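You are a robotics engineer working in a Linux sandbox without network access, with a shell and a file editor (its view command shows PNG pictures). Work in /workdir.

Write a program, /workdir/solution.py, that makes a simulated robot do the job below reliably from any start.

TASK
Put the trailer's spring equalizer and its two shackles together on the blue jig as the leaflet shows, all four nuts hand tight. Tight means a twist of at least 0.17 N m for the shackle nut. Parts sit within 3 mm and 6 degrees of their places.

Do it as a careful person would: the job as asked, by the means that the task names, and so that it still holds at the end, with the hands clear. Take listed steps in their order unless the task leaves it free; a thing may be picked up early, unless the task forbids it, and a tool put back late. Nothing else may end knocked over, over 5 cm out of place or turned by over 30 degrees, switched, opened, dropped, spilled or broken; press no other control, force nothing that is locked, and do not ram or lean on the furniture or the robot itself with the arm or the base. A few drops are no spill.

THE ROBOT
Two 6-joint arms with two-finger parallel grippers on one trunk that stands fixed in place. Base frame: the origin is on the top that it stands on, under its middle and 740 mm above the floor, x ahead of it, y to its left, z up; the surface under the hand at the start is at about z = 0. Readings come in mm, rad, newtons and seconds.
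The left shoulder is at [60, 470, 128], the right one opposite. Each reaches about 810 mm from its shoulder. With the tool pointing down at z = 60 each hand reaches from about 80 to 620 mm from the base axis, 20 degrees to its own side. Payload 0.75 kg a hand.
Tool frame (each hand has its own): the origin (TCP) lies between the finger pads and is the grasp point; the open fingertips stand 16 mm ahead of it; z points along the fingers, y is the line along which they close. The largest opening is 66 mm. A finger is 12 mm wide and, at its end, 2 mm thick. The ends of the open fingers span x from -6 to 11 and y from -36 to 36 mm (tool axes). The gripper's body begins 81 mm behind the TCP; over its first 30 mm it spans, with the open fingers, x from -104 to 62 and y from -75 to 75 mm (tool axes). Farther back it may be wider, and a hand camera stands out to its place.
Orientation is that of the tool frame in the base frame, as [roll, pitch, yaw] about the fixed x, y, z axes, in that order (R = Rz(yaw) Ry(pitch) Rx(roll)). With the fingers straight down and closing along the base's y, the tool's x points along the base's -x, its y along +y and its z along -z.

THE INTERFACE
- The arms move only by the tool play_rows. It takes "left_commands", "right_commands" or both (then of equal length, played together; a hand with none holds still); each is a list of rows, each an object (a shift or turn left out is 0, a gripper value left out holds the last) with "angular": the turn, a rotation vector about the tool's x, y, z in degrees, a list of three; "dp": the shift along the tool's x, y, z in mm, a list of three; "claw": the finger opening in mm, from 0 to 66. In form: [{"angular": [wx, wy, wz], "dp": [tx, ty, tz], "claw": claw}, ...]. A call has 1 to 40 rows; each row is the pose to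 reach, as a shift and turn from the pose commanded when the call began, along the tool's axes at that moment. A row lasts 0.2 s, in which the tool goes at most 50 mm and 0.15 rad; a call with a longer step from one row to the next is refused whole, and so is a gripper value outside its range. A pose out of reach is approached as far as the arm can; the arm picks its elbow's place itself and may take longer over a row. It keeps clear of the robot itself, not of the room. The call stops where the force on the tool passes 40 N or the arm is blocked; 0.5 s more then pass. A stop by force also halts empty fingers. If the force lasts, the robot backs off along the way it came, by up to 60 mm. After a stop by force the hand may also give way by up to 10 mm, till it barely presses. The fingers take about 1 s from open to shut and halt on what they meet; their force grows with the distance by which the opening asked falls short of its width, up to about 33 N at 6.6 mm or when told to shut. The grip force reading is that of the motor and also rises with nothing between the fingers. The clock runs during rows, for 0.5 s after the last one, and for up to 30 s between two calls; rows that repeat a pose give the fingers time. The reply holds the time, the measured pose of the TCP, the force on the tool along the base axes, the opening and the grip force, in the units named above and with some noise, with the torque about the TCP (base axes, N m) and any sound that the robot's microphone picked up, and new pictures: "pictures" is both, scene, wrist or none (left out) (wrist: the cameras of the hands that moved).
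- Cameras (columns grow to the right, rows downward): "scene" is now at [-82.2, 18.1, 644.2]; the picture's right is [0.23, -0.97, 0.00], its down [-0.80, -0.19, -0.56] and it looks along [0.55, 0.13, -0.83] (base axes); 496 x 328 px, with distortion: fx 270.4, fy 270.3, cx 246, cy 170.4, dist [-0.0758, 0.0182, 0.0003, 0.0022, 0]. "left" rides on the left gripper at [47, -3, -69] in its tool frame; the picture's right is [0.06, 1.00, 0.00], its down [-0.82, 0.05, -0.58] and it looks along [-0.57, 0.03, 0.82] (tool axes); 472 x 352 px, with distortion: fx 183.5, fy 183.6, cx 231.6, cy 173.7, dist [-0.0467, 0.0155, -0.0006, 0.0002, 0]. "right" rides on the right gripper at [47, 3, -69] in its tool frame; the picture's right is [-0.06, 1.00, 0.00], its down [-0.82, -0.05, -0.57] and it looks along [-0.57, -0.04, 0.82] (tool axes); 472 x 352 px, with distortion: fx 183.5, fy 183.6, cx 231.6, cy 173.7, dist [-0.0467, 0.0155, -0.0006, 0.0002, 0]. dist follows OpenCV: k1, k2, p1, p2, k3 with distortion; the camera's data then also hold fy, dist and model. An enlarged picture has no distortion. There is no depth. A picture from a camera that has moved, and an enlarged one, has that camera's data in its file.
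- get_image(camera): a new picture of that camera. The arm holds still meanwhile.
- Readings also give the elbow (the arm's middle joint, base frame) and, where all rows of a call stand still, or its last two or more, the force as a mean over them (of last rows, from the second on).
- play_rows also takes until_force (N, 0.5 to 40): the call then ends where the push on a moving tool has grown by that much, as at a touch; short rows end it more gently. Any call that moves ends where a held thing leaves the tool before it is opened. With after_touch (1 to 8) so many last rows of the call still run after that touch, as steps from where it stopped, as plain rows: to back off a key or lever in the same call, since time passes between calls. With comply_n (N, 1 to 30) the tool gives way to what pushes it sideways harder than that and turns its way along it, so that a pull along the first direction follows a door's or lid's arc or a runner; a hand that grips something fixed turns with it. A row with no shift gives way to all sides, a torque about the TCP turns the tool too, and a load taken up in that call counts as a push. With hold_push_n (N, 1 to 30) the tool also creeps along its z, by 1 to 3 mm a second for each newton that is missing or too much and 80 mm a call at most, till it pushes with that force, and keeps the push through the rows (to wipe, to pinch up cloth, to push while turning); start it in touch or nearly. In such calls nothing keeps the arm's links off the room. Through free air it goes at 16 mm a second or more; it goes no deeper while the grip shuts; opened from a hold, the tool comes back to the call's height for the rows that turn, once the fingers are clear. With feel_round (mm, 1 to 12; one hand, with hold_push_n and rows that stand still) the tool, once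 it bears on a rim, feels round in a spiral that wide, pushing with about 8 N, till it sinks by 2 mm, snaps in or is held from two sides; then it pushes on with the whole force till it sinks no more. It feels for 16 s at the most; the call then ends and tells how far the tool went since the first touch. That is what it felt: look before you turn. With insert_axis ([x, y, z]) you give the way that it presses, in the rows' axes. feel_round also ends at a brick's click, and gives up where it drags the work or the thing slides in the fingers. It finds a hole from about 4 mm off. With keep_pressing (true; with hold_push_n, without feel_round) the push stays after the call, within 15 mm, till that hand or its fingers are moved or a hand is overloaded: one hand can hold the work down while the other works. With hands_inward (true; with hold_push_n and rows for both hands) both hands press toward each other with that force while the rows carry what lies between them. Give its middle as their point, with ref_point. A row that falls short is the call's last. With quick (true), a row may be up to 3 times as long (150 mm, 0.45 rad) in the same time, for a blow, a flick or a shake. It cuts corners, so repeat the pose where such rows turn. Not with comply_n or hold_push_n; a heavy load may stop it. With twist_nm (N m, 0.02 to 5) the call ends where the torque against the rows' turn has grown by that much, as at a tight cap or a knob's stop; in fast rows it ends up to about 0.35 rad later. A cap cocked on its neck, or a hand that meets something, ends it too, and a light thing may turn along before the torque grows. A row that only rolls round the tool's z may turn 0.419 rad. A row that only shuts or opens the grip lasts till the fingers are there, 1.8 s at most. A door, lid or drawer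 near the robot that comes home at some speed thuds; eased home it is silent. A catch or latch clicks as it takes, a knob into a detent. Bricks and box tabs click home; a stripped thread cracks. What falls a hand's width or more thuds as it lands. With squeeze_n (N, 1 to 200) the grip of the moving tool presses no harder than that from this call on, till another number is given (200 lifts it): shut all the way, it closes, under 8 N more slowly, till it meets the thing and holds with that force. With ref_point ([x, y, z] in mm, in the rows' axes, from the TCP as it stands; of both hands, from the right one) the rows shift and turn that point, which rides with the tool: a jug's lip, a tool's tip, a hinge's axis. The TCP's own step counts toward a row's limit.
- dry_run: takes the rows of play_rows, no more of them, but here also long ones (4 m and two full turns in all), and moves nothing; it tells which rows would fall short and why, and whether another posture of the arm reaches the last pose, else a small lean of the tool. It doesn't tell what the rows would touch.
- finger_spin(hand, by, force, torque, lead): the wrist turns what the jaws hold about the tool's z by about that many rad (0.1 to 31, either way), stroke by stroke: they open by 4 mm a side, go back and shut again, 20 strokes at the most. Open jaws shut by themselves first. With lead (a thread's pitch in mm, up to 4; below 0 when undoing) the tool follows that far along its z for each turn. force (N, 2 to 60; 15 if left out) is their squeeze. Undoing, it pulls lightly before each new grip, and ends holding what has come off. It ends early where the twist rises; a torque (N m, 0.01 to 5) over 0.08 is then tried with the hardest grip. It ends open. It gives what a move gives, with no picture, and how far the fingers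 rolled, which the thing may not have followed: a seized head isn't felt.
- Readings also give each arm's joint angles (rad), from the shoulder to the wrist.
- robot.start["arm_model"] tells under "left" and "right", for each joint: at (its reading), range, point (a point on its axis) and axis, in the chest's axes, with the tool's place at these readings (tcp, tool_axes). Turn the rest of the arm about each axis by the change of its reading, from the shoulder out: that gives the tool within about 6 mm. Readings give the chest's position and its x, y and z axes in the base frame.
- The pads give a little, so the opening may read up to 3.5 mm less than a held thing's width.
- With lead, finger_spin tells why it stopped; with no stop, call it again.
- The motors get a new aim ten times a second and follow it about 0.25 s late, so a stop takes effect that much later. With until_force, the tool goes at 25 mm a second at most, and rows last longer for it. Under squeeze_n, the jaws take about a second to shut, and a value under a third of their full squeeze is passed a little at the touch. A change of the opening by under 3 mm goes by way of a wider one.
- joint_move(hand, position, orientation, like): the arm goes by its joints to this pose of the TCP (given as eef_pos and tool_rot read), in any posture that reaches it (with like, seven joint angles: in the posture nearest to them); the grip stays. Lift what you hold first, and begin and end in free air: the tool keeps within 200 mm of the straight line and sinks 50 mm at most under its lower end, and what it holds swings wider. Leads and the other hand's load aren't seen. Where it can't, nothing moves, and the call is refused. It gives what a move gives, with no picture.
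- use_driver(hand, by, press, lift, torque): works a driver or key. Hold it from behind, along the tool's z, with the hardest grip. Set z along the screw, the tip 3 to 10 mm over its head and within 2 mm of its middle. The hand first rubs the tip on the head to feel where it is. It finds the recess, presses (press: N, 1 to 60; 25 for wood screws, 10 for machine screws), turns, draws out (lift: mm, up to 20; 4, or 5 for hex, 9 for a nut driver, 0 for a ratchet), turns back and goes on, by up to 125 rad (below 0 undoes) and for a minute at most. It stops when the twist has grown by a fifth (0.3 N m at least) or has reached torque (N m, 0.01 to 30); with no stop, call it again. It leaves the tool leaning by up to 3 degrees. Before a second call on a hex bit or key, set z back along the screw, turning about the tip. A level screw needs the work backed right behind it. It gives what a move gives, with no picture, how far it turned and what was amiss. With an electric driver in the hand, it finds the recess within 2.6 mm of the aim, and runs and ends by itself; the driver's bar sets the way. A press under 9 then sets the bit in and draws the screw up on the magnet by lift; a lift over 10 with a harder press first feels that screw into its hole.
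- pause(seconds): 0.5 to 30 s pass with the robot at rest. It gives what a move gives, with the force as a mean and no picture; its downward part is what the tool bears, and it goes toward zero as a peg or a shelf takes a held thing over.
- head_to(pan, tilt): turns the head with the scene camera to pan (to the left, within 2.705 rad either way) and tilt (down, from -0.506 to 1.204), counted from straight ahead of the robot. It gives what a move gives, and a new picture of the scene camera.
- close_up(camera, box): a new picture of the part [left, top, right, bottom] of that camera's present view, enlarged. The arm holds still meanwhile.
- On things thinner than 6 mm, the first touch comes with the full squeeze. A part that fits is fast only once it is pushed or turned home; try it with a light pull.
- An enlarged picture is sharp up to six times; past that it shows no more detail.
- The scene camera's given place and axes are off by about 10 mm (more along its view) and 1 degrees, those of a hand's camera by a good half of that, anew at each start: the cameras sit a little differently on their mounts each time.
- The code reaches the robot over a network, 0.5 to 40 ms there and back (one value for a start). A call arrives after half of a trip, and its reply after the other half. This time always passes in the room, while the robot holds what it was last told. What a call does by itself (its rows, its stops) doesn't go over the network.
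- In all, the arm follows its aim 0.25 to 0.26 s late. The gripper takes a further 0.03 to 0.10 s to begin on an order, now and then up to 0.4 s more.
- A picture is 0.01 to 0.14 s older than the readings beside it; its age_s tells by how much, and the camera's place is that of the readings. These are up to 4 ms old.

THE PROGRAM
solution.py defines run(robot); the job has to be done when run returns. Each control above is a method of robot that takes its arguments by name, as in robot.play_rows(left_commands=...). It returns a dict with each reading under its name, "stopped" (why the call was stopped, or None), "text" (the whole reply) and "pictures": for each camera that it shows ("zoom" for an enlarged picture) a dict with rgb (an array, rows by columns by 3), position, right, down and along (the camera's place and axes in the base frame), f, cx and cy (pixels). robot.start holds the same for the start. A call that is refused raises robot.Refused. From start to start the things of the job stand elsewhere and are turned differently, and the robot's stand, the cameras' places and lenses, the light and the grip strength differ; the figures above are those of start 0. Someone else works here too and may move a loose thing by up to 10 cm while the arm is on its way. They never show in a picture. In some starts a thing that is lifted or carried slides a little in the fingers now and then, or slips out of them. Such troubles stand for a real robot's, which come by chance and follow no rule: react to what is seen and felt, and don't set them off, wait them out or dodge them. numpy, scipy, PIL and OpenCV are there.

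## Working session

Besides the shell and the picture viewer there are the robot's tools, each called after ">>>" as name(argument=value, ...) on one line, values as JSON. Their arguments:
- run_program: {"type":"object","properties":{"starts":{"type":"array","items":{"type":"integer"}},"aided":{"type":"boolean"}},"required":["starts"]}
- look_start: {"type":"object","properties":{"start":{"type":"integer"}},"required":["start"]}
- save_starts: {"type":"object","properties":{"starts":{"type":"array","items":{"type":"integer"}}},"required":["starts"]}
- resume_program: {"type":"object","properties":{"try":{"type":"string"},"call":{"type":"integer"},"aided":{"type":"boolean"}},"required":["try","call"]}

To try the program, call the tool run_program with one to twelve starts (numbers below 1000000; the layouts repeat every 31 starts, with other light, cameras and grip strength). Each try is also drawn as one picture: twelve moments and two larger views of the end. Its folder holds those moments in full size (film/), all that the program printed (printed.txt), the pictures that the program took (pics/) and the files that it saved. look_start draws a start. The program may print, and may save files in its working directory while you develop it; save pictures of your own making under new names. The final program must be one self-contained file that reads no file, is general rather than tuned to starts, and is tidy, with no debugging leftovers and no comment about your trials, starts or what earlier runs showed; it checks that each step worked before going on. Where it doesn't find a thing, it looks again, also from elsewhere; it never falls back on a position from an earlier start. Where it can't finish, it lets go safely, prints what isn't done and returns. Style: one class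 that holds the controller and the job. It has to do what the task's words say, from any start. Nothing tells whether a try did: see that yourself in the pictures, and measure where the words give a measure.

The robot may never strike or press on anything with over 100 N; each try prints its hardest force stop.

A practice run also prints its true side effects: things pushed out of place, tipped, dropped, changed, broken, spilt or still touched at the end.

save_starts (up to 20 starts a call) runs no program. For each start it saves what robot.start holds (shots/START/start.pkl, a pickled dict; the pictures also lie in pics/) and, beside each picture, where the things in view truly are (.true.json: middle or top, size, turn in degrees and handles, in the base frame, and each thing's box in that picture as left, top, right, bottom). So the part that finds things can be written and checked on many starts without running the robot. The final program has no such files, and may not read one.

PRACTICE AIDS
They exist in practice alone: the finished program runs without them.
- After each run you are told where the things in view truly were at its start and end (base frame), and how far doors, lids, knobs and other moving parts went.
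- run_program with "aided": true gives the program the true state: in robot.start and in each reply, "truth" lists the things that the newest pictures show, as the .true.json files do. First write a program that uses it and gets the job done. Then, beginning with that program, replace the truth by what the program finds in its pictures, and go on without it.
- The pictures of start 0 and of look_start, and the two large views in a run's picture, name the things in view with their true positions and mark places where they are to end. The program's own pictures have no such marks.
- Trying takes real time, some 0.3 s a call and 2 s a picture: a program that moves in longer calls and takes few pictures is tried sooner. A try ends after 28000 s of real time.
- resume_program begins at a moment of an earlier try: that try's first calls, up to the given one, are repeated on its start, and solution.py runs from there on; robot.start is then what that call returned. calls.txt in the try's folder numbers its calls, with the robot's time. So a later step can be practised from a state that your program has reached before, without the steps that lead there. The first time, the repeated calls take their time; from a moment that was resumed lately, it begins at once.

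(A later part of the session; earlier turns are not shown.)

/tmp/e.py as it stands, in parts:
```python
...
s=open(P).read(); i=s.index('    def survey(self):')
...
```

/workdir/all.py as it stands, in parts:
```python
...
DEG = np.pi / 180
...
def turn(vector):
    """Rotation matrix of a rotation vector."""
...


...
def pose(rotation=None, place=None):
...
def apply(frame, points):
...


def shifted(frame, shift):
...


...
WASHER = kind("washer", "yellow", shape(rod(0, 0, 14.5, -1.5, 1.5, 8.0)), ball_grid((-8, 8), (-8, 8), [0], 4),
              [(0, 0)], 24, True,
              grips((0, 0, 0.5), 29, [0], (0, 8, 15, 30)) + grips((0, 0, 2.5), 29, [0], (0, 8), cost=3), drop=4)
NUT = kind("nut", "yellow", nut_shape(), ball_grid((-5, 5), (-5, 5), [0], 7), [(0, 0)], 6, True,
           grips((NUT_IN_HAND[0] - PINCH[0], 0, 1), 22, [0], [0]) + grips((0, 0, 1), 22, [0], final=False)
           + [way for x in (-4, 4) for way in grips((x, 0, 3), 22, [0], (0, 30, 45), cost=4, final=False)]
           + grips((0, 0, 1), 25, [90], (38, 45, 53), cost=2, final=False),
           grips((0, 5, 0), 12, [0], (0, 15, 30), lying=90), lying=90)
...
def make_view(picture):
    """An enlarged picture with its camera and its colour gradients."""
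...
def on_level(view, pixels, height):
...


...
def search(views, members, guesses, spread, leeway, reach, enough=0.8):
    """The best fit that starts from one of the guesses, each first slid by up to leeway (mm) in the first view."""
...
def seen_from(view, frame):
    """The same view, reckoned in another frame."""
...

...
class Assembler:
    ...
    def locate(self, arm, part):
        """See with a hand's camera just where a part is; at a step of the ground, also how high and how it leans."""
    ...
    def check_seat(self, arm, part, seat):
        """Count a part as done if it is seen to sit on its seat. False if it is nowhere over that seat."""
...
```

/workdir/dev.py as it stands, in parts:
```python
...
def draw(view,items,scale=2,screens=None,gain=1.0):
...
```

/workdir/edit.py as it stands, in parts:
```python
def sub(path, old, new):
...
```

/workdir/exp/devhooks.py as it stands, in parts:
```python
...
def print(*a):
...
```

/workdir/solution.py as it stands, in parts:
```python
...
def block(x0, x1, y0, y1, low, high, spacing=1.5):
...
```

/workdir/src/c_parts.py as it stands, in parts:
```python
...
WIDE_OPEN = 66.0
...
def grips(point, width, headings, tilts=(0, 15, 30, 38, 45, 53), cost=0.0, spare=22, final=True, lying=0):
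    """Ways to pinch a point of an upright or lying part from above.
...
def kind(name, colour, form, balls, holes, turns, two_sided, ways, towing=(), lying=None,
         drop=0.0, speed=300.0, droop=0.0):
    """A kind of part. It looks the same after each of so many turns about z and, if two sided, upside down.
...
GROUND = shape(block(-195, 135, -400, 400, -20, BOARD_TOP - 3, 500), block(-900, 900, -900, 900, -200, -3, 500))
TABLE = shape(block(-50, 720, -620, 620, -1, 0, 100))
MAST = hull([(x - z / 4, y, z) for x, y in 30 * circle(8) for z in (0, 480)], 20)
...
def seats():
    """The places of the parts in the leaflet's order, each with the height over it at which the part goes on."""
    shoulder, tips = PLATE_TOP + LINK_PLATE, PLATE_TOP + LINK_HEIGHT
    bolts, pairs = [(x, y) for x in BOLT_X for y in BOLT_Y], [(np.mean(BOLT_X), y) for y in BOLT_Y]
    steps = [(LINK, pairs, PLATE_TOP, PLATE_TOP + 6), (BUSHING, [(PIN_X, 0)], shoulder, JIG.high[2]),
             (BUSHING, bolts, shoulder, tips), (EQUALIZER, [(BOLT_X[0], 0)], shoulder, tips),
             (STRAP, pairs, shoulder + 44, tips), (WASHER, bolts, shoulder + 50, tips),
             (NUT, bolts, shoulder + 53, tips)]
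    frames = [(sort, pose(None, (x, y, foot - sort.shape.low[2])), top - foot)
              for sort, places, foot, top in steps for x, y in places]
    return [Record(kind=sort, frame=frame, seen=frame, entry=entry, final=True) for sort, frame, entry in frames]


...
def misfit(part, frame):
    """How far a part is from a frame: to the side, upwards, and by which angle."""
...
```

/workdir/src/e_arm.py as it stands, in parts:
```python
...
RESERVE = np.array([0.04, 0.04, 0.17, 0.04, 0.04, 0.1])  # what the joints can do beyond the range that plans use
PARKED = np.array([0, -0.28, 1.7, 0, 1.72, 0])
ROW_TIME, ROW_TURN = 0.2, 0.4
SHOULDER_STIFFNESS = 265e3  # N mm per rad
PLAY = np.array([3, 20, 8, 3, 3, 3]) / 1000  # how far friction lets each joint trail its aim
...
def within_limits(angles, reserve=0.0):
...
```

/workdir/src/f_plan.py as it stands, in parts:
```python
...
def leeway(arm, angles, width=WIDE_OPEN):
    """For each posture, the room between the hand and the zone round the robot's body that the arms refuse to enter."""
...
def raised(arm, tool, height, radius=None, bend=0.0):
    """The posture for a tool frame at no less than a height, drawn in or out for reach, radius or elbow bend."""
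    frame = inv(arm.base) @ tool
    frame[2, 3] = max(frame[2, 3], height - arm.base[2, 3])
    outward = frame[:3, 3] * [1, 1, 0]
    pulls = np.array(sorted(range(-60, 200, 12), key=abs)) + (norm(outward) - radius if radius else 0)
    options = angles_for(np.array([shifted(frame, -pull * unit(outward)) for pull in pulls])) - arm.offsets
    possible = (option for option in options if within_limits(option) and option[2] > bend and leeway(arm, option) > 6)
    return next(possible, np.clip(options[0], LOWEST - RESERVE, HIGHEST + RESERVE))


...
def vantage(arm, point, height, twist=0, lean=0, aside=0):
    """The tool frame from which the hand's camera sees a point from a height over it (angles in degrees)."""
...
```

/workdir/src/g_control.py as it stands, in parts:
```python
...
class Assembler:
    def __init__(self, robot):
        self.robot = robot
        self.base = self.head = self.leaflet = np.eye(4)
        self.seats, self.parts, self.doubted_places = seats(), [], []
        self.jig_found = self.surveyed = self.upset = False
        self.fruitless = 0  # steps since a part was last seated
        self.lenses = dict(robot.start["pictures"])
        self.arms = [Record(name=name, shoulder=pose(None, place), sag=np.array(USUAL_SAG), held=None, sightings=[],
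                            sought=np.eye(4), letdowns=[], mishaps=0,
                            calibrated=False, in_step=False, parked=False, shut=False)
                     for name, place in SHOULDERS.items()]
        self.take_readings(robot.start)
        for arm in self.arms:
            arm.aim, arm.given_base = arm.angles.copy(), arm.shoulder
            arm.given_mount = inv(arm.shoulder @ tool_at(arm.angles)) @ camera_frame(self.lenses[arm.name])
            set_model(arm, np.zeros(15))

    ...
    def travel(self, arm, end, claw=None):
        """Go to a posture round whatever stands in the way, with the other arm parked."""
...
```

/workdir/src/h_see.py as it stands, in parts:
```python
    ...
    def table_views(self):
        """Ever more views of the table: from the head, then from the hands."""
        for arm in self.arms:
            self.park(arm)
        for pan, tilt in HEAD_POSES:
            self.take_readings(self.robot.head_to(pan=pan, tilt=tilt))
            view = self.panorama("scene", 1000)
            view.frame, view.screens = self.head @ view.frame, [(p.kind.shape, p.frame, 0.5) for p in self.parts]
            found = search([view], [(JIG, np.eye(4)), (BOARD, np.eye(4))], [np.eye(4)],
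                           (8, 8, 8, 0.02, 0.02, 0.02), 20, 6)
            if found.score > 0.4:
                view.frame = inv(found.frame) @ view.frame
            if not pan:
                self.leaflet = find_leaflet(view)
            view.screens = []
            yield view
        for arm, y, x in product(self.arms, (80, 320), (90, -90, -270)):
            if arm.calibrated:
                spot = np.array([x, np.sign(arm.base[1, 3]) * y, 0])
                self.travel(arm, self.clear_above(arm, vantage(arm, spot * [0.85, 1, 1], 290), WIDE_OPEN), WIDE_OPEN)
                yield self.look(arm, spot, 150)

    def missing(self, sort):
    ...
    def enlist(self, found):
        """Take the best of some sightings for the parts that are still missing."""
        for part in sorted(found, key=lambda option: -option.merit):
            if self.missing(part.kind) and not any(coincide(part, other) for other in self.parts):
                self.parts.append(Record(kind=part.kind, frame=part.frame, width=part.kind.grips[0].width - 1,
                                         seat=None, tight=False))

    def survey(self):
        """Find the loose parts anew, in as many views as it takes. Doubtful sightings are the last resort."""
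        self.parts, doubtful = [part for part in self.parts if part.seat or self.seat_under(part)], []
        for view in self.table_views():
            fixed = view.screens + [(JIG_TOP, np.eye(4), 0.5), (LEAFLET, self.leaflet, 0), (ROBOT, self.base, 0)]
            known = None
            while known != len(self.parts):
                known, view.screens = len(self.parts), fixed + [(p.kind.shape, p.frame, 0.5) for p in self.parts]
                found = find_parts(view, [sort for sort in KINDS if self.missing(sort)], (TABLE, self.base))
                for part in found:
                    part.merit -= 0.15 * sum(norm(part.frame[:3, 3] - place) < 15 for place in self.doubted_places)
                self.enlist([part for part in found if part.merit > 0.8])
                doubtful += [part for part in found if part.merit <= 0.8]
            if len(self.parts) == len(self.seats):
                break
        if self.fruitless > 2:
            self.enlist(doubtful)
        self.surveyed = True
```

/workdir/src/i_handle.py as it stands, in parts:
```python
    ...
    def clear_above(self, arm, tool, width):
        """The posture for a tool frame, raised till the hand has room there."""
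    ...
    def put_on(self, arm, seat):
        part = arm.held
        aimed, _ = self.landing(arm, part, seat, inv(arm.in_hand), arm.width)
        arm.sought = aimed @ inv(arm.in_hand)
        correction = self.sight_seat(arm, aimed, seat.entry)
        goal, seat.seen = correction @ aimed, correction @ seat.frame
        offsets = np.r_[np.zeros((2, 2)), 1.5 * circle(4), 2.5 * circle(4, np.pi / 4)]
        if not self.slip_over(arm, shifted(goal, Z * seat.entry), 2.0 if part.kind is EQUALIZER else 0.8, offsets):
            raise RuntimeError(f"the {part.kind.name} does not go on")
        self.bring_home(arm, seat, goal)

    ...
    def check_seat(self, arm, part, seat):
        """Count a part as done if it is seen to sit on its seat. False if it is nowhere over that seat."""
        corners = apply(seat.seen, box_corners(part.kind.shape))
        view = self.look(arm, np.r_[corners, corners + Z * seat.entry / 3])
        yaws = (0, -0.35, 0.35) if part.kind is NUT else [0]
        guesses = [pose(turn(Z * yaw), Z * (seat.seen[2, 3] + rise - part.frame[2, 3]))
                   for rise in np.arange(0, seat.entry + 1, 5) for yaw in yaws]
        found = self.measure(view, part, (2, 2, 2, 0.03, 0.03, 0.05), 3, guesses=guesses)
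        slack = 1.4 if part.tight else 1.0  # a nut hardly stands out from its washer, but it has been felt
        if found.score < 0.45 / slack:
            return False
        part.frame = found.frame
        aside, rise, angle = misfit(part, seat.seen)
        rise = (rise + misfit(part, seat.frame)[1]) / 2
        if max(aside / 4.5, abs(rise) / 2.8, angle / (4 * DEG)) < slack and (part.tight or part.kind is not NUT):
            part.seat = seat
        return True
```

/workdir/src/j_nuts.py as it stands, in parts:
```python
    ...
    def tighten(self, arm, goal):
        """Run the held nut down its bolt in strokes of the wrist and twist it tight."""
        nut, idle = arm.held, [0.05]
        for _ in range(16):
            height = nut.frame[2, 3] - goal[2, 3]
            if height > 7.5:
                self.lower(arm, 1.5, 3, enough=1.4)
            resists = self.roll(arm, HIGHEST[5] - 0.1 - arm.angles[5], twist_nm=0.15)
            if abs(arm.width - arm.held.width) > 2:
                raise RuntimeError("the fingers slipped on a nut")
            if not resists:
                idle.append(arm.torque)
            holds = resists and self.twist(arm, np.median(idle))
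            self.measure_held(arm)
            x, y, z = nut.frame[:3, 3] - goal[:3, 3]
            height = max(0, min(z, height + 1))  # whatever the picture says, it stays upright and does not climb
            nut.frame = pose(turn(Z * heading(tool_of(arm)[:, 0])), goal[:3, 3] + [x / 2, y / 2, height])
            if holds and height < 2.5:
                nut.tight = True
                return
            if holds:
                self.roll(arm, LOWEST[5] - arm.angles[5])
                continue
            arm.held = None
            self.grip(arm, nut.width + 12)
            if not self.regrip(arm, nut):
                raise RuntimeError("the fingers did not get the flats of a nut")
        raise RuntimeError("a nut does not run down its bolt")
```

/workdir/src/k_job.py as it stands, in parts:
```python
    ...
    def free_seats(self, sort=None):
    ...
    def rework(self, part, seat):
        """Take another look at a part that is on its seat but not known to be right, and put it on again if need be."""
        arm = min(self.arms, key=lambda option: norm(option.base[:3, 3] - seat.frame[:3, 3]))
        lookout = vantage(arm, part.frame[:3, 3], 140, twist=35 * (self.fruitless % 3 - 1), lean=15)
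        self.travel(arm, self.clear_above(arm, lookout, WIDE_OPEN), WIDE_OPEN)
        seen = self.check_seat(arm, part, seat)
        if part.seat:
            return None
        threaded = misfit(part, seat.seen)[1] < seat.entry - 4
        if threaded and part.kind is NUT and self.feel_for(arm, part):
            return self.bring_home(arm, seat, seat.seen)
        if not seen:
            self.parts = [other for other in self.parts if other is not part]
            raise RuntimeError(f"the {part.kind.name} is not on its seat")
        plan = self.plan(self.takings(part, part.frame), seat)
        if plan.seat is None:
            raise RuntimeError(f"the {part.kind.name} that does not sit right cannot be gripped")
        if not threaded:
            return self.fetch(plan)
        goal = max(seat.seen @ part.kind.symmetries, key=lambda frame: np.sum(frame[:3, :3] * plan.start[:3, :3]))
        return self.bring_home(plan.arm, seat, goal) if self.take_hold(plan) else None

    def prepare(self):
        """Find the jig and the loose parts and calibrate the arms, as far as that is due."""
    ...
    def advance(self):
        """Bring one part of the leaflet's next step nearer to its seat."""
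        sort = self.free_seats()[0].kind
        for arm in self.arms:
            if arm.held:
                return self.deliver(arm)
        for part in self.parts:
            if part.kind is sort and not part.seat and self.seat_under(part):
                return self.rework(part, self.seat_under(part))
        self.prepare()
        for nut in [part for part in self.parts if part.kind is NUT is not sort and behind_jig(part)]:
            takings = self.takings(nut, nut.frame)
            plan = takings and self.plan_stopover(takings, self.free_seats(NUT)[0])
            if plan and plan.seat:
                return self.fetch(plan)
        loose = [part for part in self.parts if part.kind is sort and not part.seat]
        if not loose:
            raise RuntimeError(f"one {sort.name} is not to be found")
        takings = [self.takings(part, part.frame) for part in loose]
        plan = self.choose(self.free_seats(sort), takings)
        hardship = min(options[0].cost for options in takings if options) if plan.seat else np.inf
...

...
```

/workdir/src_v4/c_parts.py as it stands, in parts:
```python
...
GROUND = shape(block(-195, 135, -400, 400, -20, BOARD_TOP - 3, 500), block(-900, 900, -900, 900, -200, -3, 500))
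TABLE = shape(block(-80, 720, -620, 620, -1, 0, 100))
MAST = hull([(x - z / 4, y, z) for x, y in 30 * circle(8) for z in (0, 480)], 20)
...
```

```bash
cd /workdir && cat > /tmp/t.py <<'E'
from dev import *
import json
T=[]
def load(n):
    p=json.load(open(f'runs/039_start26/pics/{n}_zoom.json')); p['rgb']=cv2.imread(f'runs/039_start26/pics/{n}_zoom.png')[...,::-1]
    return make_view(p)
for n,uv in ((675,(258,238)),(681,(818-560,240)),(692,(1374-1120,248)),(696,(288,640-416)),(699,(825-560,652-416)),(701,(1383-1120,668-416)),(703,(258,1088-832))):
    v=load(n); uv=np.array(uv)*v.size[0]/560
    best=None
    for z in range(83,119,5):
        c=on_level(v,uv,z+6)-6*Z
        r=search([seen_from(v,pose(None,c))],[(NUT.shape,np.eye(4))],[pose(turn(Z*y)) for y in (0,.35,-.35)],(4,4,4,.06,.06,.1),3,2.0)
        r.frame=shifted(r.frame,c)
        if best is None or r.score>best.score: best=r
    w=search([v],[(WASHER.shape,np.eye(4))],[best.frame@pose(None,-7.5*Z)],(1,1,2,.01,.01,.1),1,1.5)
    print(n,v.frame[:3,3],best.frame[:3,3],best.frame[:3,2],'%.2f'%best.score,'washer',apply(inv(best.frame),w.frame[:3,3]),'%.2f'%w.score)
    im=draw(v,[(NUT.shape,best.frame),(WASHER.shape,w.frame,(255,0,0))],1); T.append(cv2.resize(im,(560,418)))
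T.append(0*T[0]);T.append(0*T[0])
cv2.imwrite('/tmp/m.png',np.vstack([np.hstack(T[i:i+3]) for i in (0,3,6)]))
E
./py /tmp/t.py
```

```text
675 [287.3  61.8 177.8] [252.48  81.24 107.37] [0.04 0.01 1.  ] 0.76 washer [-0.62  0.09 -7.97] 0.33
681 [286.7  61.7 177.6] [253.18  80.5  105.8 ] [ 0.03 -0.01  1.  ] 0.76 washer [-0.08  0.58 -7.62] 0.32
692 [208.8 112.2 178. ] [243.4  102.84 105.93] [0.02 0.   1.  ] 0.73 washer [ 0.17 -0.04 -6.27] 0.32
696 [229.7  96.3 221.1] [239.68 100.4  105.05] [0.01 0.01 1.  ] 0.56 washer [ 0.75  0.94 -6.58] 0.46
699 [218.9 100.5 232.1] [240.3  102.29 105.53] [ 0.02 -0.01  1.  ] 0.61 washer [-0.03 -0.11 -7.72] 0.40
701 [215.   96.3 229. ] [239.09  99.88 105.74] [ 0.02 -0.01  1.  ] 0.61 washer [ 0.   -0.01 -8.18] 0.40
703 [215.1  86.  229.7] [237.21  96.82 106.16] [0.02 0.   1.  ] 0.60 washer [-0.06  0.08 -8.03] 0.40
```

View /tmp/m.png

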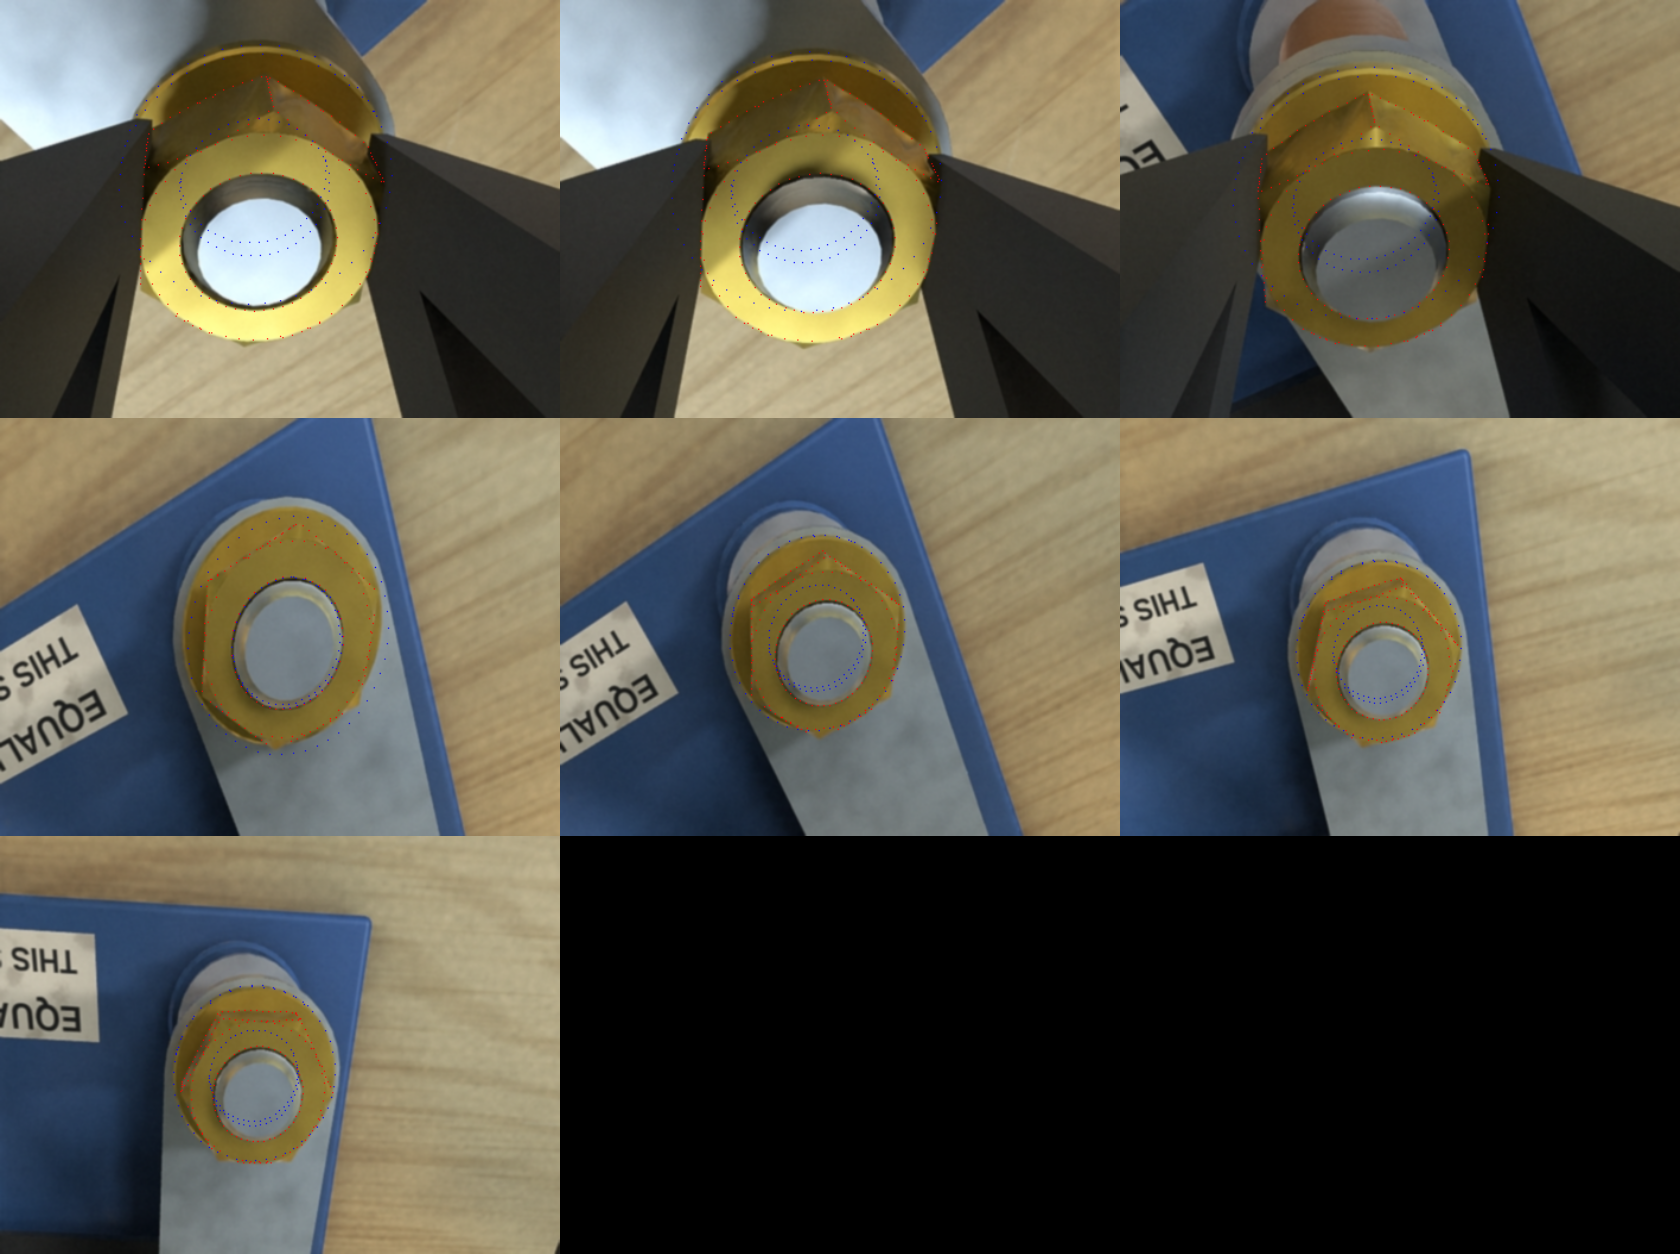

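```bash
cd /workdir && grep pause runs/039_start26/calls.txt | head -3; cat > /tmp/t.py <<'E'
from dev import *
import json
def load(n):
    p=json.load(open(f'runs/039_start26/pics/{n}_zoom.json')); p['rgb']=cv2.imread(f'runs/039_start26/pics/{n}_zoom.png')[...,::-1]
    return make_view(p)
true={696:(239.68,100.4,105.05),699:(240.3,102.29,105.53),701:(239.09,99.88,105.74),703:(237.21,96.82,106.16)}
a=Assembler.__new__(Assembler); a.seats=seats(); seat=a.seats[-2]; print(seat.frame[:3,3])
a.parts=[Record(kind=s.kind,frame=s.frame,seat=s) for s in a.seats[:-4]]
rng=np.random.default_rng(0)
def V(n):
    v=load(n); v.frame=pose(None,seat.frame[:3,3])@pose(turn(Z*-0.43))@pose(None,-np.array(true[n]))@v.frame; return v
T=[]
for t in range(8):
    nut=Record(kind=NUT,frame=shifted(pose(turn(Z*rng.uniform(0,1.05)),seat.frame[:3,3]),np.r_[rng.normal(0,1.,2),0]),seat=None,tight=True)
    out=[]
    for n in (696,699,701,703):
        v=V(n); a.look=lambda *x,**k:v; a.doubted_places=[]
        try:
            r=a.check_seat(None,nut,seat) if n<700 else a.locate(None,nut)
        except RuntimeError as e: r='X'
        m=misfit(nut,seat.frame); out.append(f'{n} {r} {m[0]:.1f} {m[1]:.1f} {m[2]/DEG:.1f} {"SEAT" if nut.seat else ""}')
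        if nut.seat: break
        T.append(cv2.resize(draw(v,[(NUT.shape,nut.frame)],1),(560,418)))
    print(' | '.join(out))
if T:
    T=(T+[0*T[0]]*6)[:6]; cv2.imwrite('/tmp/m.png',np.vstack([np.hstack(T[i:i+3]) for i in (0,3)]))
E
./py /tmp/t.py; grep -n "def misfit" -A10 src/c_parts.py
```

```text
661 1036.2 s pause
731 1100.6 s pause
801 1165.0 s pause
[-56.  73.  93.]
696 True 2.8 16.6 0.2  | 699 True 0.1 1.0 0.3 SEAT
696 True 2.8 16.6 0.3  | 699 True 4.9 18.3 1.7  | 701 None 5.6 19.4 0.0  | 703 None 7.4 25.7 0.0 
696 True 2.7 16.5 0.6  | 699 True 0.1 1.1 0.1 SEAT
696 True 2.8 16.6 0.5  | 699 True 0.1 1.0 0.3 SEAT
696 True 0.1 2.2 0.2 SEAT
696 True 0.1 2.1 0.2 SEAT
696 True 0.1 1.1 0.4 SEAT
696 True 2.8 16.4 0.3  | 699 True 0.1 0.9 0.2 SEAT
209:def misfit(part, frame):
210-    """How far a part is from a frame: to the side, upwards, and by which angle."""
211-    relative = inv(frame) @ part.frame
212-    cosines = abs(np.diag(relative)[[0, 2] if len(part.kind.feet) > 1 else [2]])
213-    return norm(relative[:2, 3]), relative[2, 3], np.arccos(min(*cosines, 1))
```

```bash
cd /workdir && sed -n 705,735p runs/039_start26/calls.txt | tr '\n' ';'; ls runs/039_start26/film; paste /tmp/cu.txt /tmp/pz.txt | awk '$1>706 && $1<735 {print $2}' | while read n; do python3 -c "
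import json;p=json.load(open('runs/039_start26/pics/${n}_zoom.json'));print($n,p['position'],p['along'],p['f'])"; done; cat exp/full.py; cat build.py
```

```text
705 1051.5 s close_up;706 1051.6 s close_up;707 1057.5 s play_rows;708 1057.5 s close_up;709 1060.4 s play_rows;710 1060.4 s close_up;711 1062.9 s play_rows;712 1062.9 s close_up;713 1067.0 s play_rows;714 1067.0 s close_up;715 1069.8 s play_rows;716 1069.8 s close_up;717 1073.3 s play_rows;718 1073.4 s close_up;719 1078.2 s play_rows;720 1083.8 s play_rows;721 1083.8 s close_up;722 1087.1 s play_rows;723 1087.1 s close_up;724 1089.6 s play_rows;725 1089.6 s close_up;726 1093.8 s play_rows;727 1093.8 s close_up;728 1096.7 s play_rows;729 1096.7 s close_up;730 1099.1 s play_rows;731 1100.6 s pause;732 1102.0 s play_rows;733 1102.7 s joint_move;734 1107.2 s play_rows;735 1108.6 s head_to;00_0s.png
01_102s.png
02_286s.png
03_559s.png
04_1044s.png
05_1116s.png
06_1303s.png
07_1428s.png
08_1495s.png
09_1558s.png
10_1676s.png
11_1737s.png
757 [350.6, 139.8, 303.4] [0.4028, -0.3863, -0.8298] 402.9
759 [211.4, 149.0, 304.9] [0.2848, -0.4892, -0.8244] 397.6
761 [78.4, 155.0, 305.7] [0.0848, -0.5623, -0.8225] 376.9
763 [335.0, 358.7, 303.5] [0.5429, -0.1648, -0.8235] 367.0
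765 [188.6, 374.4, 304.6] [0.4875, -0.3078, -0.817] 415.9
767 [70.6, 396.0, 305.2] [0.1408, -0.559, -0.8172] 383.6
770 [353.1, -101.7, 301.8] [0.3476, 0.477, -0.8072] 395.3
772 [206.5, -106.0, 301.6] [0.2051, 0.5601, -0.8027] 388.3
774 [68.6, -108.0, 300.4] [-0.0039, 0.5943, -0.8042] 370.4
776 [331.6, -328.5, 305.0] [0.5305, 0.2873, -0.7975] 368.0
778 [185.8, -337.2, 301.9] [0.4137, 0.4382, -0.798] 421.5
def run(robot):
    a=begin(robot)
    try: a.work()
    except Exception: log(traceback.format_exc()[-500:],show=True)
    pickle.dump(a.robot.replies,open('replies.pkl','wb'))
import sys,glob,base64,zlib,dis,builtins,re
src=''.join(open(f).read() for f in sorted(glob.glob('/workdir/src/[a-y]*.py' if len(sys.argv)>1 else '/workdir/src/*.py')))
if len(sys.argv)>1:
    src+=open('/workdir/exp/devhooks.py').read()
    if len(sys.argv)>2:
        B={}
        for f in sys.argv[2:]:
            run,n=f.split(':'); t=[float(l.split()[1]) for l in open(f'/workdir/runs/{run}/log.txt') if l.split()[0]==n and 'STATE' in l][-1]
            B[t]=base64.b64encode(zlib.compress(open(f'/workdir/runs/{run}/state/{n}.pkl','rb').read()))
        src+='BLOBS=%r\n'%B
    else: src+='BLOBS={}\n'
    src+=open(sys.argv[1]).read()
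code=compile(src,'solution.py','exec')
def walk(c):
    yield c
    for k in c.co_consts:
        if hasattr(k,'co_code'): yield from walk(k)
defined={i.argval for i in dis.get_instructions(code) if i.opname in('STORE_NAME','STORE_GLOBAL')}|set(dir(builtins))
used={i.argval for c in walk(code) for i in dis.get_instructions(c) if i.opname in('LOAD_GLOBAL',)}
if used-defined: print('UNDEFINED',used-defined)
attrs=set(re.findall(r'self\.(\w+)\(',src))-set(re.findall(r'    def (\w+)',src))
if attrs: print('NO METHOD',attrs)
open('/workdir/solution.py','w').write(src)
```

View /workdir/runs/039_start26/film.png

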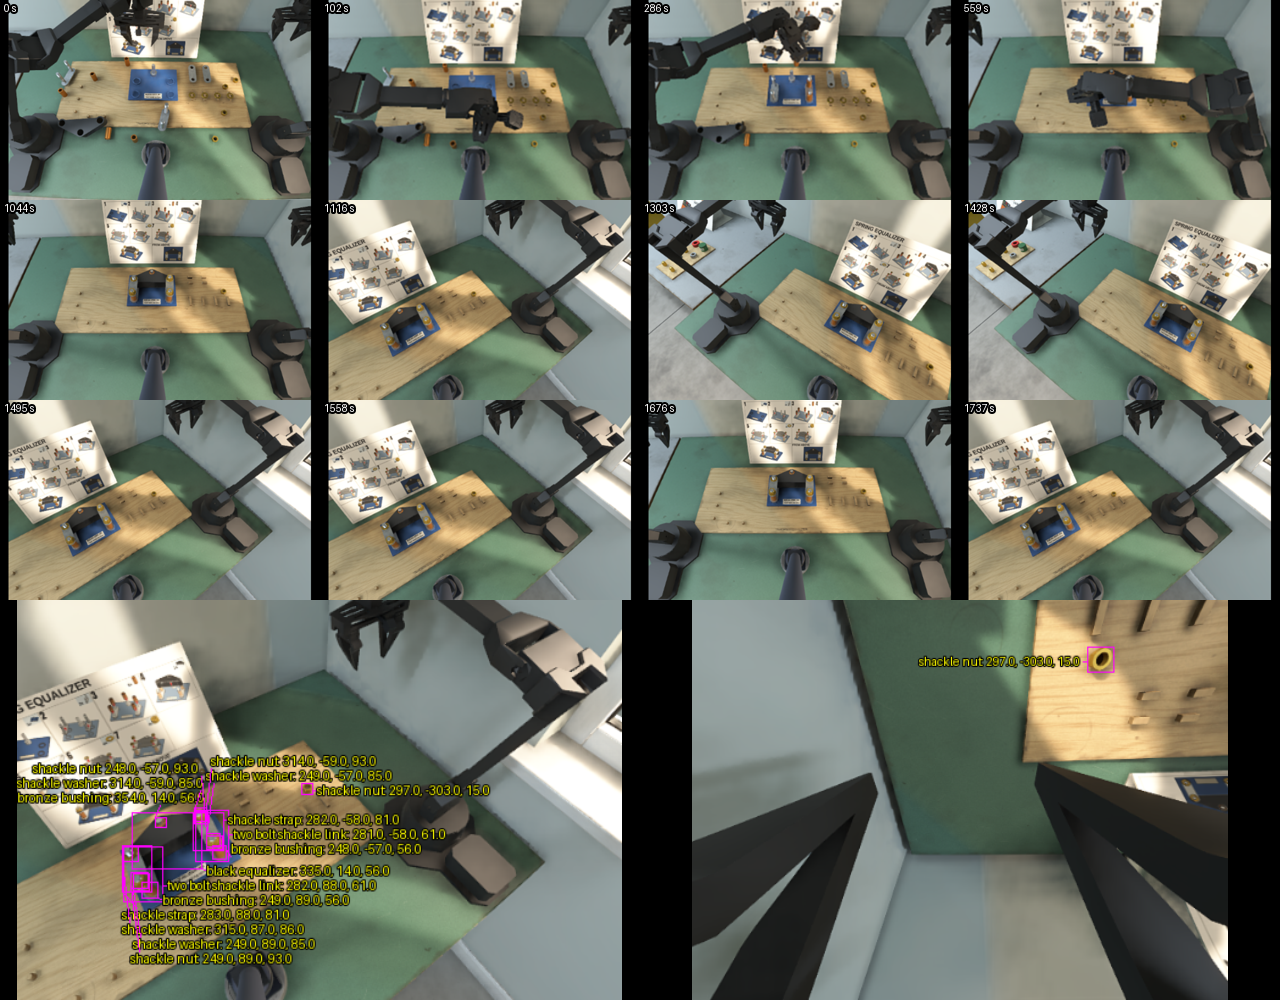

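```bash
cd /workdir && cp -r src src_v5 && cat > /tmp/e.py <<'E'
from edit import *
sub('src/e_arm.py','PARKED = np.array([0, -0.28, 1.7, 0, 1.72, 0])\n','PARKED = np.array([0, -0.28, 1.7, 0, 1.72, 0])\nRECLINED = -0.55  # with the shoulder farther back than this, the elbow may stand out over the table\'s edge\n')
sub('src/f_plan.py','''    """The posture for a tool frame at no less than a height, drawn in or out for reach, radius or elbow bend."""''','''    """The posture for a tool frame at no less than a height, drawn in or out for reach, radius or the elbow's sake."""''')
sub('src/f_plan.py','''range(-60, 200, 12)''','''range(-120, 200, 12)''')
sub('src/f_plan.py','''    possible = (option for option in options if within_limits(option) and option[2] > bend and leeway(arm, option) > 6)
''','''    possible = (option for option in options
                if within_limits(option) and option[1] > RECLINED and option[2] > bend and leeway(arm, option) > 6)
''')
sub('src/c_parts.py','block(-50, 720','block(-80, 720')
sub('src/c_parts.py','''    return [Record(kind=sort, frame=frame, seen=frame, entry=entry, final=True) for sort, frame, entry in frames]
''','''    return [Record(kind=sort, frame=frame, seen=frame, entry=entry, final=True, looks_left=0)
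            for sort, frame, entry in frames]


def loose_part(sort, frame):
    return Record(kind=sort, frame=frame, width=sort.grips[0].width - 1, seat=None, felt_tight=0)
''')
sub('src/g_control.py','letdowns=[], mishaps=0,','letdowns=[], barred=set(), mishaps=0,')
sub('src/h_see.py','''            if arm.calibrated:
                spot = np.array([x, np.sign(arm.base[1, 3]) * y, 0])
                self.travel(arm, self.clear_above(arm, vantage(arm, spot * [0.85, 1, 1], 290), WIDE_OPEN), WIDE_OPEN)
''','''            if arm.calibrated and (x, y) not in arm.barred:
                spot = np.array([x, np.sign(arm.base[1, 3]) * y, 0])
                arm.barred.add((x, y))  # for good, if something stops the arm on its way
                self.travel(arm, self.clear_above(arm, vantage(arm, spot * [0.85, 1, 1], 290), WIDE_OPEN), WIDE_OPEN)
                arm.barred.remove((x, y))
''')
sub('src/h_see.py','''                self.parts.append(Record(kind=part.kind, frame=part.frame, width=part.kind.grips[0].width - 1,
                                         seat=None, tight=False))
''','''                self.parts.append(loose_part(part.kind, part.frame))
''')
sub('src/h_see.py','self.fruitless > 2','self.fruitless > 3')
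sub('src/i_handle.py','''        yaws = (0, -0.35, 0.35) if part.kind is NUT else [0]
        guesses = [pose(turn(Z * yaw), Z * (seat.seen[2, 3] + rise - part.frame[2, 3]))
                   for rise in np.arange(0, seat.entry + 1, 5) for yaw in yaws]
''','''        yaws = (0, -0.2, 0.2, -0.4, 0.4) if part.kind is NUT else [0]
        rises = [0] if part.felt_tight else np.arange(0, seat.entry + 1, 5)
        guesses = [pose(turn(Z * yaw), Z * (seat.seen[2, 3] + rise - part.frame[2, 3]))
                   for rise, yaw in product(rises, yaws)]
''')
sub('src/i_handle.py','slack = 1.4 if part.tight else 1.0  #','slack = 1 + 0.4 * part.felt_tight  #')
sub('src/i_handle.py','(part.tight or part.kind is not NUT)','(part.felt_tight or part.kind is not NUT)')
sub('src/j_nuts.py','nut.tight = True','nut.felt_tight += 1')
sub('src/k_job.py','''        lookout = vantage(arm, part.frame[:3, 3], 140, twist=35 * (self.fruitless % 3 - 1), lean=15)
''','''        lean = 32 if part.kind is NUT else 15  # from straight above, a washer passes for a nut on the bolt's tip
        lookout = vantage(arm, part.frame[:3, 3], 140, 35 * (self.fruitless % 3 - 1), lean)
''')
sub('src/k_job.py','''        self.prepare()
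        for nut in''','''        self.prepare()
        for seat in self.free_seats(sort):
            if seat.looks_left and self.missing(sort):  # what is nowhere on the table may be on its seat after all
                seat.looks_left -= 1
                self.parts.append(loose_part(sort, seat.seen))
                return self.rework(self.parts[-1], seat)
        for nut in''')
sub('src/i_handle.py','''        goal, seat.seen = correction @ aimed, correction @ seat.frame
''','''        goal, seat.seen, seat.looks_left = correction @ aimed, correction @ seat.frame, 2
''')
E
PYTHONPATH=. python3 /tmp/e.py; grep -n "\.tight\b\|tight=" src/*.py exp/*.py; python3 build.py; awk 'length>120' solution.py; ls exp; cat exp/devhooks.py
```

```text
src/c_parts.py:196:    return Record(kind=sort, frame=frame, width=sort.grips[0].width - 1, seat=None, felt_tight=0)
exp/fake.py:7:    for x in T: x.tight=False
aims.py
base.py
calls.py
collect.py
ctl.py
ctl2.py
ctl3.py
devhooks.py
dry.py
dry2.py
dry3.py
dry4.py
ends.py
fake.py
fing.py
fing2.py
fingers.pkl
fric.py
full.py
full2.py
full3.py
hooktest.py
jig1.py
jig2.py
jigobs.pkl
kin1.py
lag.py
leaf.py
masks.py
nearbase.py
noisy.py
pano.py
parts.py
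parts2.py
plans.py
play.py
r15.py
rand.py
rows.py
stops.py
stops2.py
stops3.py
stops4.py
surv.py
surv2.py
t1.py
t10.py
t2.py
t3.py
t4.py
t5.py
t6.py
t7.py
t8.py
t9.py
v1.py
v2.py


# ---------------- dev hooks
import pickle, time, os, traceback, base64, zlib
np.set_printoptions(precision=1, suppress=True, linewidth=200, sign=' ', floatmode='fixed')
LOG=open('log.txt','w'); STATE=Record(t=0,n=0,calls=0,last=None,views=[],depth=0,F={})
def log(*a,show=False):
    line='%4d %6.1f '%(STATE.calls,STATE.t)+' '*STATE.depth+' '.join(('%.2f'%x if isinstance(x,float) else str(x)) for x in a); LOG.write(line+'\n'); LOG.flush()
    if show: print(line)
def g6(a,b): return gap(a,b)*[1,1,1,57.3,57.3,57.3]
_search=search
def search(views,members,guesses,*a,**k):
    t=time.process_time(); r=_search(views,members,guesses,*a,**k)
    if getattr(STATE,'quiet',False): return r
    import sys; who=sys._getframe(1).f_code.co_name+'<'+sys._getframe(2).f_code.co_name
    v=views[0]; im=(255*(np.clip(v.rgb[...,::-1],0,255)/255)**.75).astype(np.uint8).copy()
    for form,local in members:
        for u,w in outline(v,form,r.frame@local,v.screens)[1]: im[int(round(w)),int(round(u))]=(0,0,255)
    cv2.putText(im,'%d %s %.2f'%(STATE.n,who,r.score),(3,14),0,.5,(255,0,255),1); os.makedirs('fit',exist_ok=True); cv2.imwrite('fit/%03d.png'%STATE.n,im)
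    log('fit#%d'%STATE.n,who,r.score,r.count,g6(guesses[0],r.frame),'cpu',time.process_time()-t); STATE.n+=1
    return r
class Spy:
    def __init__(s,r): s.r=r; s.start=r.start; s.Refused=r.Refused; s.replies=[]
    def __getattr__(s,n):
        def f(**k):
            r=getattr(s.r,n)(**k); STATE.calls+=1; STATE.t=r.get('time',STATE.t); STATE.last=r; STATE.F.update({k:r[k+'_ft_force'] for k in('left','right') if k+'_ft_force' in r}); STATE.truth=r.get('truth')
            s.replies.append((n,k,{a:b for a,b in r.items() if a!='pictures'}))
            extra=[l for l in r['text'].split('\n') if not l.startswith(('time','left_','right_','chest','head','left joints','right joints'))]
            if n!='close_up' and (extra or r.get('stopped')): log('  !',n,r.get('stopped'),extra)
            return r
        return f
def trace(cls,*names):
    for n in names:
        def w(self,*a,_f=getattr(cls,n),_n=n,**k):
            c=STATE.calls; STATE.depth+=1
            try: r=_f(self,*a,**k)
            finally: STATE.depth-=1
            arm=a[0] if a and hasattr(a[0],'sag') else None
            log(_n,'calls',STATE.calls-c,'->',r if isinstance(r,(float,bool,str,np.bool_)) else '',*((arm.name[0],apply(tool_of(arm),PINCH),'w',arm.width,'F',np.array(STATE.F.get(arm.name,0)),'sag',(arm.sag*1000).round().astype(int)) if arm else ()))
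            return r
        setattr(cls,n,w)
KIND={'link':LINK,'bushing':BUSHING,'equalizer':EQUALIZER,'strap':STRAP,'washer':WASHER,'nut':NUT}
def truth_origin(things): return np.array(max([t['centre'] for t in things if 'strap' in t['name']],key=lambda c:c[1]))*[1,1,0]+[-55,175,0]
def truth_parts(things):
    J=truth_origin(things); out=[]
    for t in things:
        k=KIND[t['name'].split()[-1]]; R=turn(Z*(t['yaw']+(90 if k is not NUT else 0))*DEG)
        out.append(Record(kind=k,seat=None,tilt=t['tilt'],frame=pose(R,np.array(t['centre'])-J)@pose(None,{'link':[0,0,-41.5],'equalizer':[-20,0,0]}.get(k.name,[0,0,0]))))
    return out
def dump_state(a,name):
    d={k:v for k,v in vars(a).items() if k not in('robot','lenses') and not callable(v)}
    d['lenses']={k:{**v,'rgb':np.zeros(v['rgb'].shape,np.uint8)} for k,v in a.lenses.items()}
    class P(pickle.Pickler):
        def persistent_id(s,o): return next((k.name for k in KINDS if k is o),None)
    import io; b=io.BytesIO(); P(b).dump(d); os.makedirs('state',exist_ok=True); open(f'state/{STATE.calls}.pkl','wb').write(zlib.compress(b.getvalue())); log('STATE',name)
def load_state(cls,robot,blob):
    import io
    class U(pickle.Unpickler):
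        def persistent_load(s,n): return KIND[n]
    a=cls.__new__(cls); vars(a).update(U(io.BytesIO(zlib.decompress(zlib.decompress(base64.b64decode(blob))))).load()); a.robot=robot
    a.take_readings(robot.pause(seconds=.5)); return a
_print=print
def print(*a):
    line=' '.join(map(str,a))
    if line.startswith(('Setback','Done','Not done')): return log(line[:150],show=True)
    _print(line)
_find_parts=find_parts
def find_parts(view,sorts,table):
    STATE.quiet=True; t=time.process_time(); F=_find_parts(view,sorts,table); STATE.quiet=False
    if sorts:
        im=np.clip(view.rgb[...,::-1]*1.2,0,255).astype(np.uint8).copy()
        for p in F:
            for u,w in outline(view,p.kind.shape,p.frame)[1]: im[int(round(w)),int(round(u))]=(0,0,255)
        os.makedirs('fit',exist_ok=True); cv2.imwrite('fit/%03d.jpg'%STATE.n,im); log('parts#%d'%STATE.n,'cpu',time.process_time()-t,'; '.join('%s %.2f %s %d'%(p.kind.name[:2],p.merit,p.frame[:3,3].round().astype(int),np.arccos(min(1,abs(p.frame[2,2])))/DEG) for p in F)); STATE.n+=1
    return F
def _truth(a,part):
    tr=[t for t in (STATE.truth or []) if part.kind.name in t['name']]; m=apply(part.frame,part.kind.shape.middle)
    if not tr: return None
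    J=np.r_[(np.round((inv(a.base)[:2,3]-[355,-35])/50)*50+[355,-35]),0]; t=min(tr,key=lambda t:norm(t['centre']-J-m))
    return 'true %s %s %s'%((t['centre']-J).round().astype(int),t['yaw'],t['tilt'])
def _hook(name,after=None,before=None):
    f=getattr(Assembler,name)
    def w(self,*a,**k):
        if before: before(self,*a)
        r=f(self,*a,**k)
        if after: after(self,r,*a)
        return r
    setattr(Assembler,name,w)
_hook('attempt',before=lambda a,step:dump_state(a,step.__name__))
_hook('deliver',before=lambda a,arm,*r:dump_state(a,'held'))
_hook('take_hold',before=lambda a,p:log('PLAN',p.part.kind.name,p.arm.name,p.part.frame[:3,3],'->',*((p.seat.frame[:3,3],'' if p.seat.final else 'stopover') if hasattr(p,'seat') else ('tow',(p.moves[-1]@p.part.frame)[:3,3])),'tilt',angle_between(p.grip.frame[:3,2],-Z)/DEG,'cost',p.cost))
_hook('locate',after=lambda a,r,arm,part:log('LOCATED',apply(part.frame,part.kind.shape.middle),'tilt',np.arccos(min(1,abs(part.frame[2,2])))/DEG,_truth(a,part)))
_hook('measure_held',after=lambda a,r,arm:log('HELD',apply(arm.held.frame,arm.held.kind.shape.middle),'tilt',np.arccos(min(1,abs(arm.held.frame[2,2])))/DEG,'in',arm.in_hand[:3,3],'w',arm.width,_truth(a,arm.held)))
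_hook('check_seat',after=lambda a,r,arm,part,seat:log('SEAT',part.kind.name,r,part.seat is seat,part.frame[:3,3]-seat.frame[:3,3],np.array(misfit(part,seat.seen))*[1,1,57.3],_truth(a,part),show=part.seat is not seat))
_hook('roll',after=lambda a,r,arm,ang:log('roll',ang,r,'q6',arm.angles[5],'M',arm.torque,'w',arm.width))
trace(Assembler,'settle','lower','straight','travel','grip','calibrate','release','slip_over','regrip','twist','jiggle','ease_down','onto_bushings')
def begin(robot):
    robot=Spy(robot); t=robot.start['time']
    return load_state(Assembler,robot,BLOBS[min(BLOBS,key=lambda k:abs(k-t))]) if t>5 else Assembler(robot)
```

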